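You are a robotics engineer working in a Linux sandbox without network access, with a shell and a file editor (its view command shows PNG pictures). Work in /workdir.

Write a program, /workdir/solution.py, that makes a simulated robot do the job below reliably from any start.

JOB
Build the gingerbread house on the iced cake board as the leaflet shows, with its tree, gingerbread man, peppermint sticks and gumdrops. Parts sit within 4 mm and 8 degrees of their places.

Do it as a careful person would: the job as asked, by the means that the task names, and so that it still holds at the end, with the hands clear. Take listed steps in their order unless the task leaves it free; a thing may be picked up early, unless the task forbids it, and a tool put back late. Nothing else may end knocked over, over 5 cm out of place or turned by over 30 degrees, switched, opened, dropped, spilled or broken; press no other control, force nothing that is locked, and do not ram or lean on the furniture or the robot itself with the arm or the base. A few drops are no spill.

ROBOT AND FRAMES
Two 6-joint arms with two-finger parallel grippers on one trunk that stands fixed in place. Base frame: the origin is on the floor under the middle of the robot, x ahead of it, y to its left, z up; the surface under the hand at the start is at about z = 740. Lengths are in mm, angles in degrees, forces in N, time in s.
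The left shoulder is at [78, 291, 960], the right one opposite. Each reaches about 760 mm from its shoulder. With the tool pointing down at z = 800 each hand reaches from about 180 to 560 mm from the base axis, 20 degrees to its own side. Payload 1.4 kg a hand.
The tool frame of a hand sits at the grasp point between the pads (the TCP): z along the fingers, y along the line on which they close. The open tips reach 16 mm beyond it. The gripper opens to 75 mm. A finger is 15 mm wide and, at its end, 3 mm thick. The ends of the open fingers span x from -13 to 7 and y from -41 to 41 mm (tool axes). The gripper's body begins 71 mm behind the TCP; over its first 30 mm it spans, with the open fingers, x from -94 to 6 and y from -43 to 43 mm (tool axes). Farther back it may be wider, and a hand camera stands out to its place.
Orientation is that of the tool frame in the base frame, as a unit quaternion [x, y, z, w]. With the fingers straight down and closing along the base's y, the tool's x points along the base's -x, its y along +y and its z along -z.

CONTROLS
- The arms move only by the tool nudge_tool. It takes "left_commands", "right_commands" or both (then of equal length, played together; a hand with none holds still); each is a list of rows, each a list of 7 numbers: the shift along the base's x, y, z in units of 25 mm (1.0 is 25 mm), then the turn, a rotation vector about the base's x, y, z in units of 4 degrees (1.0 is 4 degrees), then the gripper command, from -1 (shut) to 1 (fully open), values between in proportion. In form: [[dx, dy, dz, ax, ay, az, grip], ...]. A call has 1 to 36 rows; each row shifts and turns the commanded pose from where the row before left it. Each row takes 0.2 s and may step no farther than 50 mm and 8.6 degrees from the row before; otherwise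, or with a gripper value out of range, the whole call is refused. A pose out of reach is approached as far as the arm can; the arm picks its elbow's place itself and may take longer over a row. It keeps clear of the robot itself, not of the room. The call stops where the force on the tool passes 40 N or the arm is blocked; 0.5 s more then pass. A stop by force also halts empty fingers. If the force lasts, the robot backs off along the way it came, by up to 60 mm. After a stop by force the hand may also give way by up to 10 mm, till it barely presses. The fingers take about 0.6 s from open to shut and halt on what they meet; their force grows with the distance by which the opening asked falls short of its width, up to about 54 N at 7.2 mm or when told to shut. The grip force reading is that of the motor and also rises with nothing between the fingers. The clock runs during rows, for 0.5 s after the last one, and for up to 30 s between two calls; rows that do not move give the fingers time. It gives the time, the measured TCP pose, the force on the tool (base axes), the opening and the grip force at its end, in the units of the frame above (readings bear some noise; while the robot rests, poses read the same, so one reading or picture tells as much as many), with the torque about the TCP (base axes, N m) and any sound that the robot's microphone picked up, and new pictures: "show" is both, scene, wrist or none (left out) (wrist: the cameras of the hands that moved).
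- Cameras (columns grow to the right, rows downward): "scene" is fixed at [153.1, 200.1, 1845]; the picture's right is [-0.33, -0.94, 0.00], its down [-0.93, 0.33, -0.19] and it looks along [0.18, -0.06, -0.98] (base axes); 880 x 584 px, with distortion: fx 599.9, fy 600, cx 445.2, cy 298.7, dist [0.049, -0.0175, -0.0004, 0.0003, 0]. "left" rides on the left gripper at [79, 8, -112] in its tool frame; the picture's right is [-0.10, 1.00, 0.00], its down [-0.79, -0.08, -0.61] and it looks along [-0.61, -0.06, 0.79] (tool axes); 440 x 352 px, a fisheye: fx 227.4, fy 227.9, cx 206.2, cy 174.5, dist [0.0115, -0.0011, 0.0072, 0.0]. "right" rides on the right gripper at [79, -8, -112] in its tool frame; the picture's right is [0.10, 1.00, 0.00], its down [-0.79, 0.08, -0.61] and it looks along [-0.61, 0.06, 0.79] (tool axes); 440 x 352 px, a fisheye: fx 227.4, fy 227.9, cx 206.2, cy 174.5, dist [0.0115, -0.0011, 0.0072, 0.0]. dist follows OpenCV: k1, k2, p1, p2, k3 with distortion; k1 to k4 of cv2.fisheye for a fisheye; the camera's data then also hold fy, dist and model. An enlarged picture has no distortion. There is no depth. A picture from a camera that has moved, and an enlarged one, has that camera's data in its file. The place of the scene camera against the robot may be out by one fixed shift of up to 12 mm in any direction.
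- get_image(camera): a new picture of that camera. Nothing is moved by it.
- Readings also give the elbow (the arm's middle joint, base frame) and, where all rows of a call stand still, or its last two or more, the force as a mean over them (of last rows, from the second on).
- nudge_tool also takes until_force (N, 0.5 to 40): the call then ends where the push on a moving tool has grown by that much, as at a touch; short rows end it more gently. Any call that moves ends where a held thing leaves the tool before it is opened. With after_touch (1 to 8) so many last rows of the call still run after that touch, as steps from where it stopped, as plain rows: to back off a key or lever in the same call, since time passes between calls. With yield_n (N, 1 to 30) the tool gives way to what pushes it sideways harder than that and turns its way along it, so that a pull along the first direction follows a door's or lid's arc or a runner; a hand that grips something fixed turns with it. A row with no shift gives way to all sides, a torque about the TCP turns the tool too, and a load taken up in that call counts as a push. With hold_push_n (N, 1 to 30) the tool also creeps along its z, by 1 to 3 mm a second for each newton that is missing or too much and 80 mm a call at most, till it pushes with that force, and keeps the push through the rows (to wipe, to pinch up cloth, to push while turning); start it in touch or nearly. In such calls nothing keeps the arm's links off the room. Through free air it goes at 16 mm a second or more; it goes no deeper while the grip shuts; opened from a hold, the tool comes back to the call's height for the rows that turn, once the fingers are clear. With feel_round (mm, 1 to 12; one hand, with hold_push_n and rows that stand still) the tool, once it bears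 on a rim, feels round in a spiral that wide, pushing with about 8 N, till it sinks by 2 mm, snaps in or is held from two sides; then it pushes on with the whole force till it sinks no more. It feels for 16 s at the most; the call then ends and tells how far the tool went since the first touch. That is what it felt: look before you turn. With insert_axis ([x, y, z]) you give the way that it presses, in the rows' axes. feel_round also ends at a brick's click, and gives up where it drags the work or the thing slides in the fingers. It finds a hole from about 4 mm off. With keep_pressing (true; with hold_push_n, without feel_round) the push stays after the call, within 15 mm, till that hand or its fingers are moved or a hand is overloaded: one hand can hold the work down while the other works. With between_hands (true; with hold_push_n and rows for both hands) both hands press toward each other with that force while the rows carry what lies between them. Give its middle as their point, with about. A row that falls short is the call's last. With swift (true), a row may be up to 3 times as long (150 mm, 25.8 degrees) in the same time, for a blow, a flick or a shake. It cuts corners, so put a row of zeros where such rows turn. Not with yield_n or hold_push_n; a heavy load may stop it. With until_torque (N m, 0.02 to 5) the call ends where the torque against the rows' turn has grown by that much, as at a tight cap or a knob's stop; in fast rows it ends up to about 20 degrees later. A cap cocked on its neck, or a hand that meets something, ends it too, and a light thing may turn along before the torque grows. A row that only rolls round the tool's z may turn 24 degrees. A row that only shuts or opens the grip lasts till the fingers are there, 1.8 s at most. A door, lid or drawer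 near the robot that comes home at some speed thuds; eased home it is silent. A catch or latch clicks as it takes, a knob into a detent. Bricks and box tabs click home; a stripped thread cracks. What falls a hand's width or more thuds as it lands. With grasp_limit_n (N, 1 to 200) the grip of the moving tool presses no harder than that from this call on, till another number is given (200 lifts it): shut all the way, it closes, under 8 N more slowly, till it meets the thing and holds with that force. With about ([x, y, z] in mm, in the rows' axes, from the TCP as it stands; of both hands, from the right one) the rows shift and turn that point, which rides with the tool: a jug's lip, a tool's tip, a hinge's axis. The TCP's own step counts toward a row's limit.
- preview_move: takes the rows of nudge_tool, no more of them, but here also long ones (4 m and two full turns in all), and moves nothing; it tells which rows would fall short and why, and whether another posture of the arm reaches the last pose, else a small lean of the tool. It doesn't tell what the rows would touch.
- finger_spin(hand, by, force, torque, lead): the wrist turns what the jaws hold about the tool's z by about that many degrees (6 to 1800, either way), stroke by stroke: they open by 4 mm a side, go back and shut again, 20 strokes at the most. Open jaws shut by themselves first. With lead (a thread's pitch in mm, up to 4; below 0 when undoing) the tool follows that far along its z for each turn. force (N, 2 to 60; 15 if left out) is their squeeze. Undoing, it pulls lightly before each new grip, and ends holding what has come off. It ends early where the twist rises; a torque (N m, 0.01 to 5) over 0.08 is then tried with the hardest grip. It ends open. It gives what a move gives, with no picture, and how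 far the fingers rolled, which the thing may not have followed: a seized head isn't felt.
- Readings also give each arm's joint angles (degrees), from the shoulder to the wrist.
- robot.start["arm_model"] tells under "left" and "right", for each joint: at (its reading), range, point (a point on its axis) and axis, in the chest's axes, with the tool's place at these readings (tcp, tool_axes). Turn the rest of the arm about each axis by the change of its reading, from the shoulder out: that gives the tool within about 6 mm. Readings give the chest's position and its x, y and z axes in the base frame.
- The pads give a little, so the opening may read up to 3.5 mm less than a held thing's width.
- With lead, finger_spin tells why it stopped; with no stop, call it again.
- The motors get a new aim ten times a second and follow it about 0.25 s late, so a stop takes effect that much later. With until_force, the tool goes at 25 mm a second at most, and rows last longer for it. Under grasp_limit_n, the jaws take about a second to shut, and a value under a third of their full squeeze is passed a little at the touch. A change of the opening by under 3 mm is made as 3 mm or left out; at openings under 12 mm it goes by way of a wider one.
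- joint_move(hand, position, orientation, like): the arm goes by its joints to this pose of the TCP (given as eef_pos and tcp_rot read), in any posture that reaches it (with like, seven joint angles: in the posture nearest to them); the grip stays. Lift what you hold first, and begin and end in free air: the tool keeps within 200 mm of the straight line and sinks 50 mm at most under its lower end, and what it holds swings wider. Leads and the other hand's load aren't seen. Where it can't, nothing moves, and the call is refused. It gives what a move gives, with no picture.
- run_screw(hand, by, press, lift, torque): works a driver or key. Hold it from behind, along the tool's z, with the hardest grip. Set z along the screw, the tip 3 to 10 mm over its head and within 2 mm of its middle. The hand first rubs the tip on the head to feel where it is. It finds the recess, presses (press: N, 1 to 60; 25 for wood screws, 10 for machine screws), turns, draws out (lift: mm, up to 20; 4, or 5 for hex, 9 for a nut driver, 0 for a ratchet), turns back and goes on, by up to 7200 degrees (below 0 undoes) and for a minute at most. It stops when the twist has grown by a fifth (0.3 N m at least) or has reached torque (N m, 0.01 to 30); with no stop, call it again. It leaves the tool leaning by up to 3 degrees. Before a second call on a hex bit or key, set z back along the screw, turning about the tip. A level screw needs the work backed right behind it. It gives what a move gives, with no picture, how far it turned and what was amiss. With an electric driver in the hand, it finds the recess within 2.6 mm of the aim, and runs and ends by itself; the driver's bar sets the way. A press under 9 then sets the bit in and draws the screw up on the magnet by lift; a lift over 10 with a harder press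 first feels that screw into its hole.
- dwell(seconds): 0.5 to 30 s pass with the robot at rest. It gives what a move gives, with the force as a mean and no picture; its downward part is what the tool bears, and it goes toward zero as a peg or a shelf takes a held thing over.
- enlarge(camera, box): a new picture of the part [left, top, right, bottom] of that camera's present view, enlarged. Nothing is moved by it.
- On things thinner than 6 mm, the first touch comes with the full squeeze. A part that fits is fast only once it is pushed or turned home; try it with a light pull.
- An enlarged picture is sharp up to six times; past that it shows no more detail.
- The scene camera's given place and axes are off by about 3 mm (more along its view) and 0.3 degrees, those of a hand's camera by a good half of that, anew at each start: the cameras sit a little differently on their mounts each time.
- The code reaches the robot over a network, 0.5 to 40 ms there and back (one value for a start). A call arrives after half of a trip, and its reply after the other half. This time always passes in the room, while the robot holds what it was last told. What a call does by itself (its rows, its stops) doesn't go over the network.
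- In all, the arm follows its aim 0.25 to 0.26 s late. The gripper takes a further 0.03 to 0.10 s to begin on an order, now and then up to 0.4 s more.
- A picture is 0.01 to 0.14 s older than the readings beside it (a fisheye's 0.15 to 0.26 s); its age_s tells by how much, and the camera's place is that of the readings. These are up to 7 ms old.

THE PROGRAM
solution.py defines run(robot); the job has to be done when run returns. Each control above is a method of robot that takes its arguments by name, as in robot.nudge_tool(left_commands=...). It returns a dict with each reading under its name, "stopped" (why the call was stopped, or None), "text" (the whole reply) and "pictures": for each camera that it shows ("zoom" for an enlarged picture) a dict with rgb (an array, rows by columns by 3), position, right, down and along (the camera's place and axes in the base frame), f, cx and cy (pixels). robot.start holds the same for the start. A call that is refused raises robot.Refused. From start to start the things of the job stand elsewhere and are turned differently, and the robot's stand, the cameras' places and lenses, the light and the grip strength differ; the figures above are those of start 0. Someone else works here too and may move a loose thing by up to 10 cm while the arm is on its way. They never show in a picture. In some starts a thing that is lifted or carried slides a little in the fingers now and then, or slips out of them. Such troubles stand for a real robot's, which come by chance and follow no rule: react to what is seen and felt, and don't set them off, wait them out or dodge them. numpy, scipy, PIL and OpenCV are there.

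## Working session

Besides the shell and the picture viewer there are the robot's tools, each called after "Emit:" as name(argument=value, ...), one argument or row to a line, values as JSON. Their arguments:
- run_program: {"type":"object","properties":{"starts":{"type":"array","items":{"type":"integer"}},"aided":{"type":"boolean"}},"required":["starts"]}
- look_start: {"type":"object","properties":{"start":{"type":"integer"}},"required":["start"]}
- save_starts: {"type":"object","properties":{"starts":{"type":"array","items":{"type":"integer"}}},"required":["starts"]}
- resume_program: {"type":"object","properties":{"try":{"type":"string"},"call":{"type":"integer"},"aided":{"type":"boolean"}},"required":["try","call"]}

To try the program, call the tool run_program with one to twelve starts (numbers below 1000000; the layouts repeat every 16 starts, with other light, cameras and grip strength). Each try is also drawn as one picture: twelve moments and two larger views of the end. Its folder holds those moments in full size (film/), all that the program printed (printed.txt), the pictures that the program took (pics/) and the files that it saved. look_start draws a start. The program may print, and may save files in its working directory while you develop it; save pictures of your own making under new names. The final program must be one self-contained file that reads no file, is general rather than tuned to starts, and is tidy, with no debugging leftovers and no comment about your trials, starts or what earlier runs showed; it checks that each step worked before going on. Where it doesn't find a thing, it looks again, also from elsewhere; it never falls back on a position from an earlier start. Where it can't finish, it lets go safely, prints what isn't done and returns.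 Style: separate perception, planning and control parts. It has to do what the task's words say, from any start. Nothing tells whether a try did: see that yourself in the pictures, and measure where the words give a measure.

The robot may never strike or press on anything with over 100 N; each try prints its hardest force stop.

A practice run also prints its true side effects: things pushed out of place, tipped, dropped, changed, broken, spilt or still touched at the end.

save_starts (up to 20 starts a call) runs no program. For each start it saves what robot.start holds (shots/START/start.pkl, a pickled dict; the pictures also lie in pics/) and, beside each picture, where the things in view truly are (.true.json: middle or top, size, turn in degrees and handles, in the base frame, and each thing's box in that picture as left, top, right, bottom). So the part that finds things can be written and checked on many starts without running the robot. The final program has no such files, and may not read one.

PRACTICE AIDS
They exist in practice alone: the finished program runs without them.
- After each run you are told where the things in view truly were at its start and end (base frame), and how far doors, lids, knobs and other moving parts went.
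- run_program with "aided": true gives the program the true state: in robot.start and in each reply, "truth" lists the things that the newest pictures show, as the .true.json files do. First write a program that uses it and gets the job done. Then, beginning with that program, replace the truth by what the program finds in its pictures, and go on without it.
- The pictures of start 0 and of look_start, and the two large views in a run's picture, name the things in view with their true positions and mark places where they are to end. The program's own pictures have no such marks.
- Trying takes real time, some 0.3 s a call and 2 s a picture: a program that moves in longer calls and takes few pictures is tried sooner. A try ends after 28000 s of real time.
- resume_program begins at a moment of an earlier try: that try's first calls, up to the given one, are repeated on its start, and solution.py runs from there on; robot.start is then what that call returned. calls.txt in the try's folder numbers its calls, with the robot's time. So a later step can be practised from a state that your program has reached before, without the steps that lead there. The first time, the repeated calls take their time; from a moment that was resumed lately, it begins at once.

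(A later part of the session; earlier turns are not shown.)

```bash
cd /workdir/dev; cat src/j_plan.py src/k_moves.py
```

```text
from i_space import *

# ======================================================================================
# Planning: which hand takes a part, and how
# ======================================================================================

DOWN = turn(Y, 180)
PAD_DEPTH = 7.0
# Where the middle of the pads may lie on a part: (x, z) in its frame, and the same mirrored.
GRIP_SPOTS = {"wall": [(0, 42), (20, 42), (0, 51)], "window gable": [(0, 84), (24, 70)], "doorway gable": [(0, 82), (24, 68)],
              "door": [], "man": [(0, 34), (0, 44)], "lower tree half": [(0, 31), (12, 43), (11, 63)],
              "upper tree half": [(14, 43), (18, 41), (13, 64)], "roof": [(0, 16)], "chimney": [(0, 39)], "stick": [(0, 48)],
              **dict.fromkeys(GUMDROPS, [(0, 13.5)])}
# Grips from edge to edge: their height and span. The thin door breaks if it is taken by its faces.
EDGE_GRIPS = {"door": (32, 29.8), "lower tree half": (61.5, 35.2), "upper tree half": (61.5, 35.2)}
LIFT_OUT = 32.0
# By how much the fingers are opened beyond a part's width.
PICK_MARGINS, PLACE_MARGIN = (20.0, 10.0), 9.5
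LEAST_CLEARANCE = 1.0
# A transfer that costs more than this is at the edge of the arm's range; one that cannot be made counts as so much.
STRAINED, IMPOSSIBLE, RELAY = 5.6, 40.0, 1.0
# The ways in which the board may be drawn into better reach: x, y and turn.
BOARD_SHIFTS = [(*(42 * turn(Z, way)[:2, 0]), yaw) for way in (180, 155, 205, 120, 240) for yaw in (0, 12, -12, 24, -24)]


class Grasp:
    """The tool's pose in a part's frame, with the width between the fingers and how awkward it is."""

    def __init__(self, x, z, yaw, tilt, width, cost=0.0):
        self.local = shift(x, 0, z) @ turn(Z, yaw) @ turn(Y, tilt) @ DOWN @ shift(z=-PAD_DEPTH)
        self.width, self.cost = width, cost + (tilt / 35) ** 2 + (x / 30) ** 2


@lru_cache(maxsize=None)
def grasps(name):
    tilts = range(-60, 61, 5)
    if name == "board":
        return [Grasp(HOUSE[0] + WALL_SPACING / 2, 11.5, yaw, tilt, 21) for yaw, tilt in product((90, 270), tilts)]
    spots = sorted({(side * x, z) for x, z in GRIP_SPOTS[name] for side in (1, -1)})
    if name in COOKIES:
        widths = {0: COOKIE, 180: COOKIE}
    elif name == "chimney":
        widths = {0: 30, 90: 36, 180: 30, 270: 36}
    else:
        widths = dict.fromkeys(range(0, 360, 15), 10 if name == "stick" else 19.5)
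    # A roof that is pinched along the ridge has its slots too close together.
    costs = {yaw: 2 * np.cos(np.radians(yaw)) ** 2 * (name == "roof") for yaw in widths}
    found = [Grasp(x, z, yaw, tilt, widths[yaw], costs[yaw]) for (x, z), yaw, tilt in product(spots, widths, tilts)]
    if name in EDGE_GRIPS:
        found += [Grasp(0, EDGE_GRIPS[name][0], yaw, tilt, EDGE_GRIPS[name][1], 2.5) for yaw, tilt in product((90, 270), tilts)]
    points = surface(SHAPES[name], 4.0)[0]
    return [g for g in found if apply(inverse(g.local), points)[:, 2].min() > -54]


def strain(arm, poses):
    """How hard tool poses are on an arm: small well inside its range, infinite outside."""
    postures = arm.linkage.posture(poses)
    low, high = arm.limits.T
    room = np.minimum(postures - low, high - postures) - LIMIT_MARGIN
    with np.errstate(invalid="ignore", over="ignore"):
        return np.where(np.all(room > 0, axis=-1), 2 * np.exp(-room / np.radians([8, 8, 12, 2, 8, 8])).sum(axis=-1), np.inf)


def raised(T, heights, direction):
    """One or many poses, moved by each of the heights; the heights run along a new first axis."""
    return np.array([shift(*(h * direction)) @ T for h in heights])


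class Transfer:
    """A way to move one part: the arm, the grasp, the part's lean as it is taken, and its place on the step's site."""

    def __init__(self, part, step, arm, grasp, lean, place, cost=0.0):
        self.part, self.step, self.arm, self.grasp, self.lean, self.place, self.cost = part, step, arm, grasp, lean, place, cost
        self.margin, self.last, self.back = PICK_MARGINS[0], self, None

    def pick_pose(self, height=0.0):
        return self.part.world @ shift(z=height) @ turn(X, self.lean) @ self.grasp.local


def reachable_transfers(arms, part, step, site):
    """All transfers that the arms can reach with the step's site at that pose, the easiest first."""
    options = grasps(part.name)
    G, own = np.array([g.local for g in options]), np.array([g.cost for g in options])
    leans = (0, -3, 3, -6, 6, -9, 9, -11, 11) if part.name in COOKIES else (0,)
    found = []
    for arm in arms:
        picks = np.array([strain(arm, raised(part.world @ turn(X, lean) @ G, (0, LIFT_OUT), part.upright)).max(axis=0)
                          + (lean / 6) ** 2 for lean in leans])
        for place in step.places:
            T = site @ place
            costs = own + picks.min(axis=0) + strain(arm, raised(T @ G, (0, step.entry + 14), T[:3, 2])).max(axis=0)
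            found += [Transfer(part, step, arm, options[i], leans[picks[:, i].argmin()], place, costs[i]) for i in np.nonzero(costs < 99)[0]]
    return sorted(found, key=lambda transfer: transfer.cost)


def plan_transfer(scene, part, step):
    """The transfer that is easiest on the arm and leaves the hand most room; None if there is none."""
    spaces = {arm: Space(scene, arm, without=[part], other_postures=[]) for arm in scene.arms}

    def crowding(arm, poses, gap):
        room = spaces[arm].clearance(arm.linkage.posture(poses), gap).min()
        return 4 * np.exp(-(room - LEAST_CLEARANCE) / 3) if room > LEAST_CLEARANCE else np.inf

    picks, best, tried, site = {}, None, 0, (step.site or scene.board).world
    for transfer in reachable_transfers(scene.arms, part, step, site):
        if best and (transfer.cost > best.cost or tried > 150):
            break
        arm, grasp, T = transfer.arm, transfer.grasp, site @ transfer.place
        if (part, arm, grasp) in scene.failed:
            continue
        if (arm, grasp) not in picks:
            way = raised(transfer.pick_pose(), (3, 18, LIFT_OUT), part.upright)
            picks[arm, grasp] = min((crowding(arm, way, grasp.width + margin) + 1.5 * i, margin) for i, margin in enumerate(PICK_MARGINS))
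        cost, transfer.margin = picks[arm, grasp]
        if np.isfinite(cost):
            transfer.cost += cost + crowding(arm, raised(T @ grasp.local, (3, 15, 35), T[:3, 2]), grasp.width + PLACE_MARGIN)
            tried += 1
            if transfer.cost < (best.cost if best else np.inf):
                best = transfer
    return best


def parking(scene, part, site, place):
    """The step of putting a part down in a rack or holder, or on the table."""
    if site in (None, scene.ground):
        return Step(part.name, place, ((5, 0),), drop=7.0, site=scene.ground)
    return Step(part.name, place, ((9, 1) if part.name in COOKIES else (12, 0),), site=site)


def table_places(scene, part):
    """Steps that put a part down at clear spots of the table."""
    room = Space(scene, scene.arms[0], without=[part]).tree
    spots = [(x, y, TABLE_Z) for y, x in product((-140, 140, -220, 220, -300, 300), (260, 340, 420))]
    clear = [spot for spot in spots if room.query(spot)[0] > 35 + np.abs(part.mesh.triangles[..., :2]).max() * 1.3]
    return [parking(scene, part, None, shift(*spot)) for spot in clear]


def free_places(scene, part):
    """Where a part can be put down, to be taken up again in another way."""
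    if part.name in STANDING:
        return table_places(scene, part)[:4]
    racks = dict.fromkeys([part.parent, *scene.named("wide rack")] if part.name in COOKIES else [])
    slots = [(rack, slot) for rack in racks for _, slot in PACKED.get(rack.name, ())]
    return [parking(scene, part, rack, slot) for rack, slot in slots
            if all(b.parent is not rack or gap_between(b.local, slot)[0] > 20 for b in scene.things)]


def ways_back(scene, transfer):
    """Transfers for a held part that does not go into its place: back to where it was, or else on to the table."""
    part, arm, grasp = transfer.part, transfer.arm, transfer.grasp
    ways = [Transfer(part, stop, arm, grasp, 0, place, strain(arm, place @ grasp.local))
            for stop in table_places(scene, part) for place in stop.places]
    return [transfer.back, *sorted((way for way in ways if way.cost < IMPOSSIBLE), key=lambda way: way.cost)[:3]]


def plan_part(scene, part, step):
    """The best transfer of a part to its place, or else to where it can be taken up again and then brought there."""
    best = plan_transfer(scene, part, step)
    for stop in free_places(scene, part) if not best or best.cost > STRAINED + RELAY else ():
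        first = plan_transfer(scene, part, stop)
        if first:
            with scene.supposing(part, stop.site, first.place):
                first.last = plan_transfer(scene, part, step)
            first.cost = max(first.cost, first.last.cost, STRAINED - RELAY) + RELAY if first.last else np.inf
            best = first if first.cost < (best.cost if best else np.inf) else best
    return best


def plan_group(scene, steps, taken=()):
    """Transfers for as many of the steps as can be done, in the best order and with the best choice of parts."""
    plans = [[]]
    for step in steps:
        for part in scene.loose(step.name):
            first = None if part in taken else plan_part(scene, part, step)
            if first:
                with scene.supposing(part, scene.board, first.last.place):
                    plans.append([first, *plan_group(scene, [s for s in steps if s is not step], (*taken, part))])
    return min(plans, key=lambda plan: (-len(plan), sum(transfer.cost for transfer in plan)))


def rehearse(scene, groups, most=np.inf):
    """How far the transfers of the whole job go beyond what is easy on the arms; it gives up beyond most."""
    excess = 0.0
    with ExitStack() as supposed:
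        for steps in groups:
            plan = plan_group(scene, steps)
            excess += sum(max(transfer.cost - STRAINED + 1, 0) ** 2 for transfer in plan) + IMPOSSIBLE * (len(steps) - len(plan))
            if excess > most:
                break
            for transfer in plan:
                supposed.enter_context(scene.supposing(transfer.part, scene.board, transfer.last.place))
    return excess


def plan_board_shift(scene, groups):
    """A transfer that draws the board a little way to where the job is easier; None if it stands well enough."""
    board, best, least = scene.board, None, rehearse(scene, groups) - 2
    others = np.vstack([apply(b.world, surface(b.mesh, 4.0)[0]) for b in scene.things if b is not board])
    log("rehearsed", least + 2)
    for x, y, yaw in BOARD_SHIFTS:
        place = inverse(board.world) @ shift(x, y) @ board.world @ turn(Z, yaw)
        passed = np.vstack([apply(inverse(board.world @ blend(np.eye(4), place, share)), others) for share in (0.3, 0.6, 1)])
        clear = np.all(np.any(np.abs(passed[:, :2]) > BOARD_HALF - 2, axis=1))
        transfer = plan_transfer(scene, board, Step("board", place)) if least > 0 and clear else None
        if transfer:
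            with scene.supposing(board, None, board.world @ place):
                excess = rehearse(scene, groups, least)
            log("  shifted", x, y, yaw, transfer.cost, excess)
            if excess < least:
                best, least = transfer, excess - 0.5
    return best
from j_plan import *

# ======================================================================================
# Control: travelling, looking and surveying the table
# ======================================================================================

SURVEY = np.radians([(-22, -21, 108, 83, 90, 0), (-14, -4, 80, 83, 90, 0), (-5, -25, 100, 83, 90, 0),
                     (16, -4, 80, 83, 90, 0), (22, -21, 108, 83, 90, 0), (45, -25, 100, 83, 90, 0)])
SURVEY_BOXES = (45, 0, 225, 180), (195, 0, 375, 180)
PARKED = TUCKED + np.radians([-25, 0, 0, 0, 0, 0])
ROUTE_MARGINS = 22, 12, 6, 0
SEARCH_HEIGHT, SEARCH_REACH = 880.0, 130.0
FINGERS_BOX = (96, 0, 316, 180)
HAND_SPREAD = np.repeat((2.5, 0.6), 3)
LOOSE = ("wide rack", "narrow rack", "roof", "roof", "chimney", "stick holder", "red gumdrop", "green gumdrop",
         "yellow gumdrop")


def go_by_route(scene, arm, posture, heading, margins):
    """Brings an arm to rest at a posture, with the first of the margins that leaves a way; tells whether it got there."""
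    space, gap = Space(scene, arm), max(arm.gap, arm.opening)
    if space.apart(posture[None], gap)[0] < 12:
        return False
    routes = (space.route(arm.posture, arm.run_up(posture, heading), gap, load_of(arm), margin) for margin in margins)
    stops = next((stops for stops in routes if stops is not None), None)
    if stops is None:
        return False
    arm.set_bias(arm.offsets)
    try:
        arm.settle(posture, heading, stops)
    except FellShort:
        return False
    return True


def travel(scene, arm, posture, heading=-Z):
    """Brings an arm to rest at a posture, round everything; the other arm makes way if it has to."""
    other = scene.other(arm)
    if go_by_route(scene, arm, posture, heading, ROUTE_MARGINS[:2]):
        return
    if not other.held and np.abs(other.posture - PARKED).max() > 0.2:
        go_by_route(scene, other, PARKED, -Z, ROUTE_MARGINS)
    if not go_by_route(scene, arm, posture, heading, ROUTE_MARGINS):
        raise Trouble(f"there is no way for the {arm.hand} arm")


def travel_to_any(scene, arm, postures):
    """Goes to the first of the postures to which there is an easy way; tells whether there was one."""
    return any(np.abs(posture - arm.posture).max() < 1e-6 or go_by_route(scene, arm, posture, -Z, ROUTE_MARGINS[:1])
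               for posture in postures)


def sweep(scene, arm):
    """Enlarged pictures of an arm's side of the table, and whole ones of its middle, each with the posture read."""
    tiles, wide = [], []
    for posture in SURVEY:
        travel(scene, arm, posture)
        tiles += [(arm.read, arm.picture(box)) for box in SURVEY_BOXES]
        if posture[0] > np.radians(10):
            wide.append((arm.read, arm.picture()))
    return tiles, wide


def snapshots_of(scene, arm, shots):
    """The pictures of a sweep, placed by the joint offsets as they are known now."""
    now, snapshots = arm.tool.local, []
    for read, view in shots:
        arm.tool.local = arm.linkage.tool(read + arm.offsets)
        snapshots.append(Snapshot(view, scene.tints.get(arm, 0), [scene.mount, arm.tool, *arm.fingers]))
    arm.tool.local = now
    return snapshots


def sight_board(scene, arm, view):
    """Corrects the tool's pose by a picture of the board, without trusting it much; tells whether that worked."""
    board, tool = scene.board, arm.tool.local
    fit = Fit([view], [board], arm.parts, {arm.tool: (15, 15, 15, 4, 4, 4)}, (24, 18, 12, 9, 7, 5, 3))
    if fit.support([board])[1] < 0.72:
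        known, arm.tool.local = board.local, tool
        scene.seek(board, [scene.snapshot(arm, view)], known[:2, 3] + [(-80, -80), (80, 80)], (15, 4))
        arm.tool.local = known @ inverse(board.local) @ scene.seen_from @ inverse(arm.camera.local)
        board.local = known
        fit = Fit([view], [board], arm.parts, {arm.tool: (15, 15, 15, 4, 4, 4)}, (9, 5, 3))
    log("board", arm.hand, fit.support([board]), gap_between(tool, arm.tool.local))
    return fit.support([board])[1] > 0.72 and fit.support([board])[0] > 100


def calibrate(scene):
    """Each hand looks at the board from many postures; the same pictures tell where its camera sits."""
    calibration, placed = Calibration(scene.arms, scene.board), []
    for arm in scene.arms:
        travel(scene, scene.other(arm), PARKED)
        postures, _ = viewpoints(arm, scene.board.position, (240, 300, 360, 410), range(45, 90, 10), range(-40, 41, 20))
        views = []
        for posture in spread_out(postures[Space(scene, arm).clearance(postures, arm.gap) > 35], 8):
            if travel_to_any(scene, arm, [posture]):
                view = arm.picture(FINGERS_BOX)
                if sight_board(scene, arm, view):
                    views.append(view)
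                    placed.append(view.fixed(scene.board))
                    calibration.add(arm)
                    calibration.solve()
        if len(views) < 4:
            raise Trouble(f"the {arm.hand} camera does not see the board")
        before = arm.camera.local  # DEV
        Fit(views, arm.fingers, arm.parts, {arm.camera: (1.5, 1.5, 1.5, 0.05, 0.05, 0.05)}, (10, 5, 3))
        log("hand-eye", pose_twist(inverse(before) @ arm.camera.local)[:3], "miss", calibration.solve(), np.degrees(arm.offsets))
    calibration.solve()
    scene.place_mount(placed)


def search(scene, thing):
    """Looks for a thing on the table: round where it was thought to be, from several sides, and then everywhere."""
    last, known = thing.local, [b for b in scene.things if thing not in b.chain()]
    spots = [np.array(spot) for spot in product((230, 420, 600), range(-440, 561, 200))]
    spots = [last[:2, 3]] * 3 + sorted(filter(scene.on_table, spots), key=lambda spot: np.linalg.norm(spot - last[:2, 3]))
    snapshots = []
    for spot in spots:
        area = np.clip(spot + [(-SEARCH_REACH,), (SEARCH_REACH,)], *WORK_AREA)
        cells = np.array([(x, y, TABLE_Z + 10) for x in np.linspace(*area[:, 0], 9) for y in np.linspace(*area[:, 1], 9)])
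        unseen = 0.3 ** sum((s.sample(cells[None])[1][0] for s in snapshots), np.zeros(len(cells)))
        thing.local = shift(z=-200) @ last
        for arm in sorted(scene.arms, key=lambda a: (bool(a.held), np.linalg.norm(a.linkage.base[:2] - spot))):
            if travel_to_any(scene, arm, watching_postures(scene, arm, cells, np.outer(unseen, Z), SEARCH_HEIGHT)):
                snapshots.append(scene.snapshot(arm, arm.close_up(cells), known))
                if scene.seek(thing, snapshots, area, (4, 1)) > LEAST_SHARE:
                    return
                break
    thing.local = shift(z=-200) @ last
    raise Trouble(f"the {thing.name} is not to be found")


def survey(scene):
    """Finds the board, calibrates the arms on it, and finds all other things."""
    tiles, sightings = {}, []
    for arm in scene.arms:
        travel(scene, scene.other(arm), PARKED)
        tiles[arm], wide = sweep(scene, arm)
        scene.tints[arm] = table_tint(snapshots_of(scene, arm, tiles[arm]))
        for snapshot in snapshots_of(scene, arm, wide):
            share = scene.seek(scene.board, [snapshot], np.array([(230, -200), (680, 260)]), (15, 4), 3)
            sightings.append((share, scene.board.local))
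    scene.board.local = max(sightings, key=lambda sighting: sighting[0])[1]
    calibrate(scene)
    snapshots = [s for arm in scene.arms for s in snapshots_of(scene, arm, tiles[arm])]
    scene.table = table_outline(snapshots)
    found, doubtful = scene.board, []
    for name in LOOSE:
        for snapshot in snapshots:
            snapshot.cover(scene.family(found))
        found = scene.add(name)
        if scene.seek(found, snapshots) < LEAST_SHARE:
            found.local = shift(z=-200) @ found.local
            doubtful.append(found)
    for thing in doubtful:
        search(scene, thing)
    scene.unseen = []
    scene.note_far_edge()
```

```bash
cd /workdir/dev; cat src/h_scene.py src/i_space.py
```

```text
from g_arm import *

# ======================================================================================
# Perception: the arms' joint offsets, and where the things of the job stand
# ======================================================================================

BOARD_TOP = TABLE_Z + BOARD_THICKNESS
MOUNT_LOW, MOUNT_HIGH = np.array([-80, -440, 794]), np.array([163, 440, 861])
PACKED = {"wide rack": zip(("wall", "wall", "doorway gable", "window gable"), (shift(0, y, RACK_FLOOR) for y in RACK_SLOTS)),
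          "narrow rack": zip(("door", "man", "lower tree half", "upper tree half"), (shift(0, y, RACK_FLOOR) for y in RACK_SLOTS)),
          "stick holder": [("stick", shift(x, 0, 4)) for x in (-20, 20)]}
PACKED = {name: list(parts) for name, parts in PACKED.items()}
# What stands on the table, with the turn (degrees) after which it looks the same, and the step to seek it by.
STANDING = {"board": (360, 4), "wide rack": (360, 6), "narrow rack": (360, 6), "roof": (180, 6), "chimney": (180, 15),
            "stick holder": (180, 10), "red gumdrop": (1, 1), "green gumdrop": (1, 1), "yellow gumdrop": (1, 1)}
STANDING_DOUBTS = {"wide rack": (0, 180), "narrow rack": (0, 180), "chimney": (0, 90)}
SURE_SHARE, LEAST_SHARE = 0.75, 0.5


def standing(mm, degrees):
    return mm, mm, 0.01, 0.002, 0.002, degrees


class Calibration:
    """Fits each arm's joint offsets, and the board's place, to where the hand cameras saw the board."""

    MIDDLE, NOISE = shift(-20, 0, 110), np.r_[0.7, 0.7, 0.7, np.radians([0.25, 0.25, 0.25])]

    def __init__(self, arms, board):
        self.arms, self.board, self.sightings = arms, board, []

    def add(self, arm):
        self.sightings.append((self.arms.index(arm), arm.read, inverse(self.board.world) @ arm.camera.world))

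    def _misses(self, v):
        board = shift(v[12], v[13], BOARD_TOP) @ turn(Z, v[14])
        found = [v[:12] / 4]
        for i, read, seen in self.sightings:
            arm = self.arms[i]
            reckoned = arm.linkage.tool(read + np.radians(v[6 * i:6 * i + 6])) @ self.MIDDLE
            found.append(pose_twist(inverse(reckoned) @ board @ seen @ inverse(arm.camera.local) @ self.MIDDLE) / self.NOISE)
        return np.concatenate(found)

    def solve(self):
        """Gives the typical miss, in units of the expected noise."""
        first = np.r_[np.degrees([a.offsets for a in self.arms]).ravel(), self.board.local[:2, 3], yaw_of(self.board.local)]
        result = least_squares(self._misses, first, loss="soft_l1", ftol=1e-4)
        self.board.local = shift(*result.x[12:14], BOARD_TOP) @ turn(Z, result.x[14])
        for arm, offsets in zip(self.arms, np.radians(result.x[:12]).reshape(2, 6)):
            arm.offsets = offsets
            arm.set_bias(offsets)
        return float(np.sqrt(np.mean(result.fun[12:] ** 2)))


class Scene:
    """The things of the job, as Bodies named for their shapes; what stands on a thing has it as its parent."""

    def __init__(self, arms):
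        self.arms, self.things, self.tints, self.places, self.failed = arms, [], {}, {}, set()
        self.board, self.ground = self.add("board"), Body("table", np.eye(4))
        self.mount = Body("mount", np.eye(4), block(MOUNT_LOW, MOUNT_HIGH, HAND))
        self.unseen = [Body("unseen", np.eye(4), block((170, -600, TABLE_Z), (700, 620, 860), UNSURE))]
        self.table, self.seen_from = [(0, 0, -1)], None
        self.far_edge = np.array([[0.0], [560.0], [20.0]])

    def add(self, name):
        thing = Body(name, np.eye(4), SHAPES[name])
        self.things += [thing, *(Body(part, T, SHAPES[part], thing) for part, T in PACKED.get(name, ()))]
        return thing

    def family(self, thing):
        return [b for b in self.things if thing in b.chain()]

    def named(self, name):
        return [b for b in self.things if b.name == name]

    def other(self, arm):
        return self.arms[1 - self.arms.index(arm)]

    def snapshot(self, arm, view, known=()):
        return Snapshot(view, self.tints.get(arm, 0), [*known, self.mount, *(b for a in self.arms for b in a.parts)])

    def near(self, point, reach=300):
        """The bodies that may hide something at a point, or show behind it."""
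        close = [b for b in self.things if np.linalg.norm(b.world[:2, 3] - point[:2]) < reach]
        return [*close, self.mount, *(b for arm in self.arms for b in arm.parts)]

    def on_table(self, point):
        return np.all([a * point[0] + b * point[1] + c < 0 for a, b, c in self.table], axis=0)

    def seek(self, thing, snapshots, area=WORK_AREA, spread=(2, 0.5), count=10):
        """Puts a thing where the snapshots show it best; gives the share of its outline that shows there."""
        family, (period, step) = self.family(thing), STANDING[thing.name]
        mesh = joined([b.mesh.moved(inverse(thing.world) @ b.world) for b in family])
        field = ColourField(snapshots, area, mesh)
        height, trials, last_yaw = BOARD_TOP if thing is self.board else TABLE_Z, [], yaw_of(thing.local)

        def allowed(x, y):
            """The leaflet's pictures, beyond the board and the racks, are not to be taken for small things."""
            corner = self.board.world[:2, 3] - (0, 100)
            return self.on_table((x, y)) & ((x < corner[0]) | (y < corner[1]) | thing.name.endswith(("board", "rack")))

        for score, T in field.candidates(height, np.arange(0, period, step), count, allowed):
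            for yaw in STANDING_DOUBTS.get(thing.name, (0,)):
                thing.local = T @ turn(Z, yaw)
                share, seen_from = self._verify(family, apply(thing.world, field.marks[0][1]), snapshots, spread)
                trials.append((share * score ** 0.25, share, thing.local, seen_from))
            if max(trial[1] for trial in trials) > SURE_SHARE:
                break
        log("seek", thing.name, [(round(t[1], 2), *np.round(t[2][:2, 3]).astype(int).tolist(), round(yaw_of(t[2]))) for t in trials])
        _, share, thing.local, self.seen_from = max(trials, key=lambda trial: trial[0])
        thing.local = thing.local @ turn(Z, period * round((last_yaw - yaw_of(thing.local)) / period))
        return share

    def _verify(self, family, points, snapshots, spread):
        """Fits a thing to the snapshots that show it largest; gives its support and the pose of their first camera."""
        def worth(s):
            size = s.view.f[0] / np.linalg.norm((s.view.camera.world - family[0].world)[:3, 3])
            return s.sample(points[None])[1].mean() ** 2 * np.sqrt(size)

        views = [s.view.fixed() for s in sorted(snapshots, key=worth, reverse=True)[:3] if worth(s) > 0.1]
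        if not views:
            return 0.0, snapshots[0].view.camera.world
        free = {family[0]: standing(10, 10), **{v.camera: np.repeat(spread, 3) for v in views}}
        others = [b for b in self.near(family[0].position) if b in self.things or b is self.mount]
        fit = Fit(views, family, others, free, (16, 12, 9, 7, 5, 3))
        return float(np.mean([fit.support([b])[1] for b in family])), views[0].camera.world

    def place_mount(self, views):
        """The plate that carries the arms overhangs the table; where its edge shows, its place is measured."""
        self.mount.mesh = block((MOUNT_HIGH[0] - 300, -380, MOUNT_LOW[2]), (MOUNT_HIGH[0], 380, MOUNT_HIGH[2]), HAND)
        fit = Fit(views, [self.mount], [], {self.mount: (5, 0.01, 0.01, 0.002, 0.002, 0.3)}, (20, 14, 9, 6))
        self.mount.mesh = block(MOUNT_LOW, MOUNT_HIGH, HAND)
        log("mount", fit.support([self.mount]), self.mount.local[0, 3], yaw_of(self.mount.local))

    def loose(self, name):
        return [b for b in self.named(name) if b not in self.places]

    @contextmanager
    def supposing(self, thing, parent, local):
        before = thing.parent, thing.local
        thing.parent, thing.local = parent, local
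        try:
            yield
        finally:
            thing.parent, thing.local = before

    def backdrop(self, y, z):
        """How far ahead the room is free: the leaflet leans away behind the things, and other gear stands upright."""
        y_marks, edge, lean = self.far_edge
        return np.interp(y, y_marks, edge) + np.clip(0.5 * (z - TABLE_Z), 0, np.interp(y, y_marks, lean))

    def note_far_edge(self):
        points = np.vstack([apply(b.world, surface(b.mesh, 4.0)[0]) for b in self.things])
        y = np.arange(-700, 701, 20.0)
        beside = np.maximum(np.abs(points[:, 1] - y[:, None]) - 100, 0)
        edge = np.maximum(np.max(points[:, 0] - 0.5 * beside, axis=1) + 30, 495)
        self.far_edge = y, edge, np.clip(y - self.board.world[1, 3] + 40, 30, 110)
from h_scene import *

# ======================================================================================
# Planning: free space, routes and viewpoints
# ======================================================================================

BACKDROP_TOP = 1030.0
LIMIT_MARGIN = np.radians([3, 3, 6, 2, 4, 7])
FAR, ARMS_APART = 60.0, 46.0
TUCKED = np.radians([0, -25, 100, 83, 90, 0])


def carried(T, points):
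    """Points of the tool's frame under each of many tool poses."""
    return points @ T[:, :3, :3].transpose(0, 2, 1) + T[:, None, :3, 3]


def arm_balls(arm, postures, gap):
    """Centres (for each posture) and radii of the balls that fill a hand and then the arm's links."""
    joints, T = arm.linkage.frames(postures)
    hand = hand_balls(gap)
    links = [np.linspace(joints[:, i], joints[:, i + 1], count, axis=1) for i, count in enumerate((8, 8, 3))]
    return np.concatenate([carried(T, hand[:, :3]), *links], axis=1), np.r_[hand[:, 3], np.full(19, 42.0)]


def bulk(arm, postures, gap):
    """Centres and radii of the few large balls by which the arms keep clear of each other."""
    centres, radii = arm_balls(arm, postures, gap)
    tips = carried(arm.linkage.tool(postures), np.array([(0, 0, 0), (-25, 0, -35)]))
    return np.concatenate([centres[:, radii > 15], tips], axis=1), np.r_[radii[radii > 15], gap / 2 + 12, gap / 2 + 18]


def within_limits(arm, postures, share=1.0):
    low, high = arm.limits.T
    with np.errstate(invalid="ignore"):
        return np.all((postures > low + share * LIMIT_MARGIN) & (postures < high - share * LIMIT_MARGIN), axis=-1)


class Space:
    """The room that one arm has among the things, the table, the backdrop and the robot itself."""

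    def __init__(self, scene, arm, without=(), other_postures=None):
        self.scene, self.arm = scene, arm
        things = [b for b in scene.unseen or scene.things if b not in without and arm.tool not in b.chain()]
        self.tree = cKDTree(np.vstack([np.zeros(3), *(apply(b.world, surface(b.mesh, 4.0)[0]) for b in things)]))
        other = scene.other(arm)
        self.others = np.array([(*other.linkage.base, 60)])
        for posture in [other.posture] if other_postures is None else other_postures:
            centres, radii = bulk(other, posture[None], other.gap)
            self.others = np.vstack([self.others, np.c_[centres[0], radii]])

    def things_at(self, centres):
        return np.minimum(self.tree.query(centres, distance_upper_bound=FAR + 42)[0], centres[..., 2] - TABLE_Z)

    def room_at(self, centres):
        x, y, z = np.moveaxis(centres, -1, 0)
        backdrop = np.maximum(self.scene.backdrop(y, z) - x, z - BACKDROP_TOP)
        local = apply(inverse(self.scene.mount.world), centres)
        mount = np.linalg.norm(np.maximum(np.maximum(MOUNT_LOW - local, local - MOUNT_HIGH), 0), axis=-1)
        return np.minimum(backdrop, mount)

    def robot_at(self, centres):
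        return np.min(np.linalg.norm(centres[..., None, :] - self.others[:, :3], axis=-1) - self.others[:, 3], axis=-1)

    def apart(self, postures, gap):
        """How much farther from the other arm each posture is than the robot insists on."""
        centres, radii = bulk(self.arm, postures, gap)
        return np.min(self.robot_at(centres) - radii, axis=1) - ARMS_APART

    def clearance(self, postures, gap, load=None):
        """The least distance to anything, for each posture; load is points in the tool's frame."""
        postures = np.reshape(postures, (-1, 6))
        if not np.all(np.isfinite(postures)):
            return np.full(len(postures), -FAR)
        centres, radii = arm_balls(self.arm, postures, gap)
        hand, upper_arm = slice(0, -19), slice(-19, -11)
        large = radii > 7
        trunk = np.concatenate([centres[:, upper_arm], np.tile(self.arm.linkage.base - 55 * Z, (len(centres), 1, 1))], 1)
        own = np.linalg.norm(centres[:, hand][:, large[hand], None] - trunk[:, None], axis=-1).min(axis=-1) - 42
        found = [self.things_at(centres) - radii, self.room_at(centres) - radii,
                 self.apart(postures, gap)[:, None], own - radii[hand][large[hand]]]
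        if load is not None:
            points = carried(self.arm.linkage.tool(postures), load)
            found += [self.things_at(points), self.room_at(points), self.robot_at(points[:, ::8]) - 12]
        self.found = found  # DEV
        return np.minimum(np.concatenate(found, axis=1).min(axis=1), FAR)

    def is_open(self, first, last, gap, load, margin):
        """Whether the joints can go straight from one posture to another; the ends may be tighter than the way."""
        count = int(np.max(np.abs(last - first) * (550, 550, 450, 300, 200, 130)) / 10) + 2
        postures = np.linspace(first, last, count)
        tips = self.arm.linkage.tool(postures)[:, :3, 3]
        found = self.clearance(postures, gap, load)
        ends = [found[i] - 2 + 0.25 * np.linalg.norm(tips - tips[i], axis=1) for i in (0, -1)]
        return bool(np.all(found >= np.minimum(margin, np.minimum(*ends))))

    def route(self, first, last, gap, load=None, margin=22.0):
        """Postures to pass between two postures, or None; it rises over things, or draws the arm in."""
        def escapes(posture):
            T = self.arm.linkage.tool(posture)
            raised = [self.arm.linkage.posture(shift(z=h) @ T) for h in (35, 80, 130)]
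            raised += [posture - np.radians([0, a, b, 0, 0, 0]) for a, b in ((8, 0), (16, 0), (20, -8), (28, 0))]
            tucked = np.r_[posture[0], TUCKED[1:4], posture[4:]]
            ways = [[]] + [[q] for q in raised if within_limits(self.arm, q)]
            return ways + [way + [tucked] for way in ways]

        @lru_cache(maxsize=None)
        def open_leg(a, b):
            return self.is_open(np.array(a), np.array(b), gap, load, margin)

        ways = [[first, *a, *b[::-1], last] for a in escapes(first) for b in escapes(last)]
        for way in sorted(ways, key=lambda w: np.sum(np.abs(np.diff(w, axis=0))[:, :4].max(axis=1) + 0.1)):
            stops = way[1:-1]
            if np.all(self.clearance(stops, gap, load) >= margin) if stops else True:
                if all(open_leg(tuple(a), tuple(b)) for a, b in zip(way, way[1:])):
                    return stops
        return None


def viewpoints(arm, target, distances, elevations, rolls=(0,), row=80):
    """Postures, with their camera poses, that show the target in the clear upper half of the picture."""
    heading = np.degrees(np.arctan2(*(target - arm.linkage.base)[1::-1]))
    aside = turn(X, np.degrees((row - arm.lens.centre[1]) / arm.lens.f[1]))
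    cameras = np.array([shift(*target) @ turn(Z, heading + azimuth + 90) @ turn(X, 90 + elevation) @ turn(Z, roll)
                        @ shift(z=-distance) @ aside for azimuth, elevation, distance, roll
                        in product(range(-120, 121, 20), elevations, distances, rolls)])
    postures = arm.linkage.posture(cameras @ inverse(arm.camera.local))
    good = within_limits(arm, postures)
    return postures[good], cameras[good]


def load_of(arm):
    """Points of the part that an arm holds, in the tool's frame."""
    return apply(arm.held.local, surface(arm.held.mesh, 8.0)[0]) if arm.held else None


def spread_out(postures, count):
    """So many postures that differ most from each other, in an order that makes a short tour."""
    scaled = postures * (1, 1, 1, 1, 1, 0.6)
    chosen = [int(np.argmin(np.linalg.norm(scaled - scaled.mean(axis=0), axis=1)))]
    while len(chosen) < min(count, len(postures)):
        chosen.append(int(np.linalg.norm(scaled[:, None] - scaled[chosen], axis=2).min(axis=1).argmax()))
    tour = [chosen.pop(0)]
    while chosen:
        tour.append(chosen.pop(int(np.abs(scaled[chosen] - scaled[tour[-1]]).max(axis=1).argmin())))
    return postures[tour]


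def watching_postures(scene, arm, points, normals, lowest=0.0, other_postures=None, count=14):
    """Postures from which an arm's camera shows much of a surface, the best first; long normals count for more."""
    middle = points.mean(axis=0)
    nearest = max(210, 2.2 * np.linalg.norm(points - middle, axis=1).max())
    postures, cameras = viewpoints(arm, middle, nearest + np.array([0, 60, 120, 190]), (20, 30, 40, 50, 62, 75), (-35, 0, 35))
    postures, cameras = np.vstack([postures, arm.posture]), np.concatenate([cameras, arm.camera.world[None]])
    eyes = cameras[:, :3, 3]
    facing = np.maximum(unit(eyes - middle) @ normals.T, 0)
    pixels = arm.lens.pixels(np.einsum("nji,nj->ni", cameras[:, :3, :3], middle - eyes))
    framed = np.all(np.abs(pixels - (arm.lens.centre[0], 80)) < (120, 45), axis=1)
    framed &= arm.linkage.tool(postures)[:, 2, 3] > lowest
    ease = framed * (1 - 0.08 * np.abs(postures - arm.posture).max(axis=1)) / np.sqrt(np.linalg.norm(eyes - middle, axis=1))
    ease[-1] *= 1.25
    space, found, tried = Space(scene, arm, other_postures=other_postures), [], []
    bodies = [b for b in scene.near(middle) if b not in arm.parts]
    for i in np.argsort(-ease * facing.mean(axis=1)):
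        if len(found) == count or ease[i] <= 0:
            break
        if all(np.linalg.norm(eyes[i] - eyes[k]) > 60 for k in tried) and space.clearance(postures[i], arm.gap)[0] > 25:
            rays = apply(inverse(cameras[i]), points)
            shown = Sight(Body("camera", cameras[i]), bodies).cast(unit(rays))[0] > np.linalg.norm(rays, axis=1) - 2
            tried.append(i)
            if np.sum(facing[i] * shown) > 0.15 * np.sum(facing[i]):
                found.append((ease[i] * np.mean(facing[i] * shown), i))
    return [postures[i] for _, i in sorted(found, reverse=True)]
```

```bash
cd /workdir
for s in 49 51 52 53 54 55 58 59 60 63; do echo "== $s"; grep -A30 '^.*DONE' runs/038_start$s/log.txt | cut -c1-1500 | head -5; done; ls runs | tail -20; cat dev/lg.sh
```

```text
== 49
[1351 1773s] DONE (door) 
    wall: ([-0.7 1.0 0.0],0,0)
    wall: ([-0.6 0.3 0.0],0,0)
    window gable: ([-0.4 -0.6 -0.5],0,0)
    doorway gable: ([1.6 -0.2 -0.5],0,0)
== 51
[1267 1665s] DONE (door) 
    wall: ([-0.8 1.7 0.0],0,0)
    wall: ([-0.6 1.7 0.0],0,0)
    window gable: ([2.5 0.9 -0.5],0,0)
    doorway gable: ([2.2 1.1 -0.5],0,0)
== 52
[985 1363s] DONE (roof,chimney,yellow gumdrop) 
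    wall: ([0.6 1.6 0.0],0,0)
    wall: ([-0.1 -0.9 0.0],0,0)
    door: ([0.7 -0.3 0.0],0,0)
    window gable: ([1.4 -1.0 -0.5],1,0)
== 53
[1450 1855s] DONE (yellow gumdrop) 
    wall: ([1.6 -1.6 0.0],0,0)
    wall: ([0.1 -0.4 0.0],0,0)
    door: ([-0.6 -0.1 0.0],0,0)
    window gable: ([2.3 1.4 -0.5],-1,0)
== 54
[1269 1654s] DONE (door) 
    wall: ([0.9 -1.2 0.0],0,0)
    wall: ([0.3 -2.2 0.0],0,0)
    window gable: ([3.1 0.1 -0.5],0,0)
    doorway gable: ([3.4 0.7 -0.5],0,0)
== 55
[1341 1614s] DONE (door) 
    wall: ([-0.4 -0.9 0.0],0,0)
    wall: ([0.6 -2.4 0.0],0,0)
    window gable: ([2.5 0.4 -0.5],0,0)
    doorway gable: ([1.9 1.7 -0.5],0,0)
== 58
[1180 1583s] DONE (lower tree half,upper tree half) 
    wall: ([-1.1 -0.9 -0.0],0,0)
    wall: ([-0.6 -2.6 -0.0],0,0)
    door: ([0.3 -0.7 -0.0],0,0)
    window gable: ([2.4 -2.0 -0.5],0,0)
== 59
[1297 1603s] DONE (door) 
    wall: ([1.7 2.0 0.0],1,0)
    wall: ([0.2 1.5 0.0],1,0)
    window gable: ([-2.2 1.1 -0.5],1,0)
    doorway gable: ([-3.2 0.9 -0.5],1,0)
== 60
[1371 1669s] DONE (upper tree half) 
    wall: ([0.6 -0.3 0.0],0,0)
    wall: ([0.6 -2.0 0.0],1,0)
    door: ([-0.1 -0.1 0.0],0,0)
    window gable: ([1.7 0.4 -0.5],0,0)
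== 63
[1258 1565s] DONE (door) 
    wall: ([0.5 -0.1 0.0],0,0)
    wall: ([0.9 -0.7 0.0],0,0)
    window gable: ([1.9 0.1 -0.5],0,3)
    doorway gable: ([0.9 1.4 -0.5],0,1)
029_start46
030_start41
031_start41
032_start41
033_start33
034_start33
035_start41
036_start41
037_start41
038_start49
038_start51
038_start52
038_start53
038_start54
038_start55
038_start58
038_start59
038_start60
038_start63
039_start55
#!/bin/bash
# lg.sh RUN first last [all]: the log between two calls
pat='board \(\(|  look|bases|creep'; [ -n "$4" ] && pat='^$'
awk -v a=$2 -v b=$3 '{n=substr($1,2)+0; if (substr($1,1,1)!="[") n=last; last=n} n>=a && n<=b' /workdir/runs/$1/log.txt | grep -vE "$pat" | sed -E 's/^\[([0-9]+) [0-9]+s\] +/\1 /; s/-0\.0/0/g; s/\.0([] ,)])/\1/g; s/\.00//g' | cut -c1-${W:-170}
```

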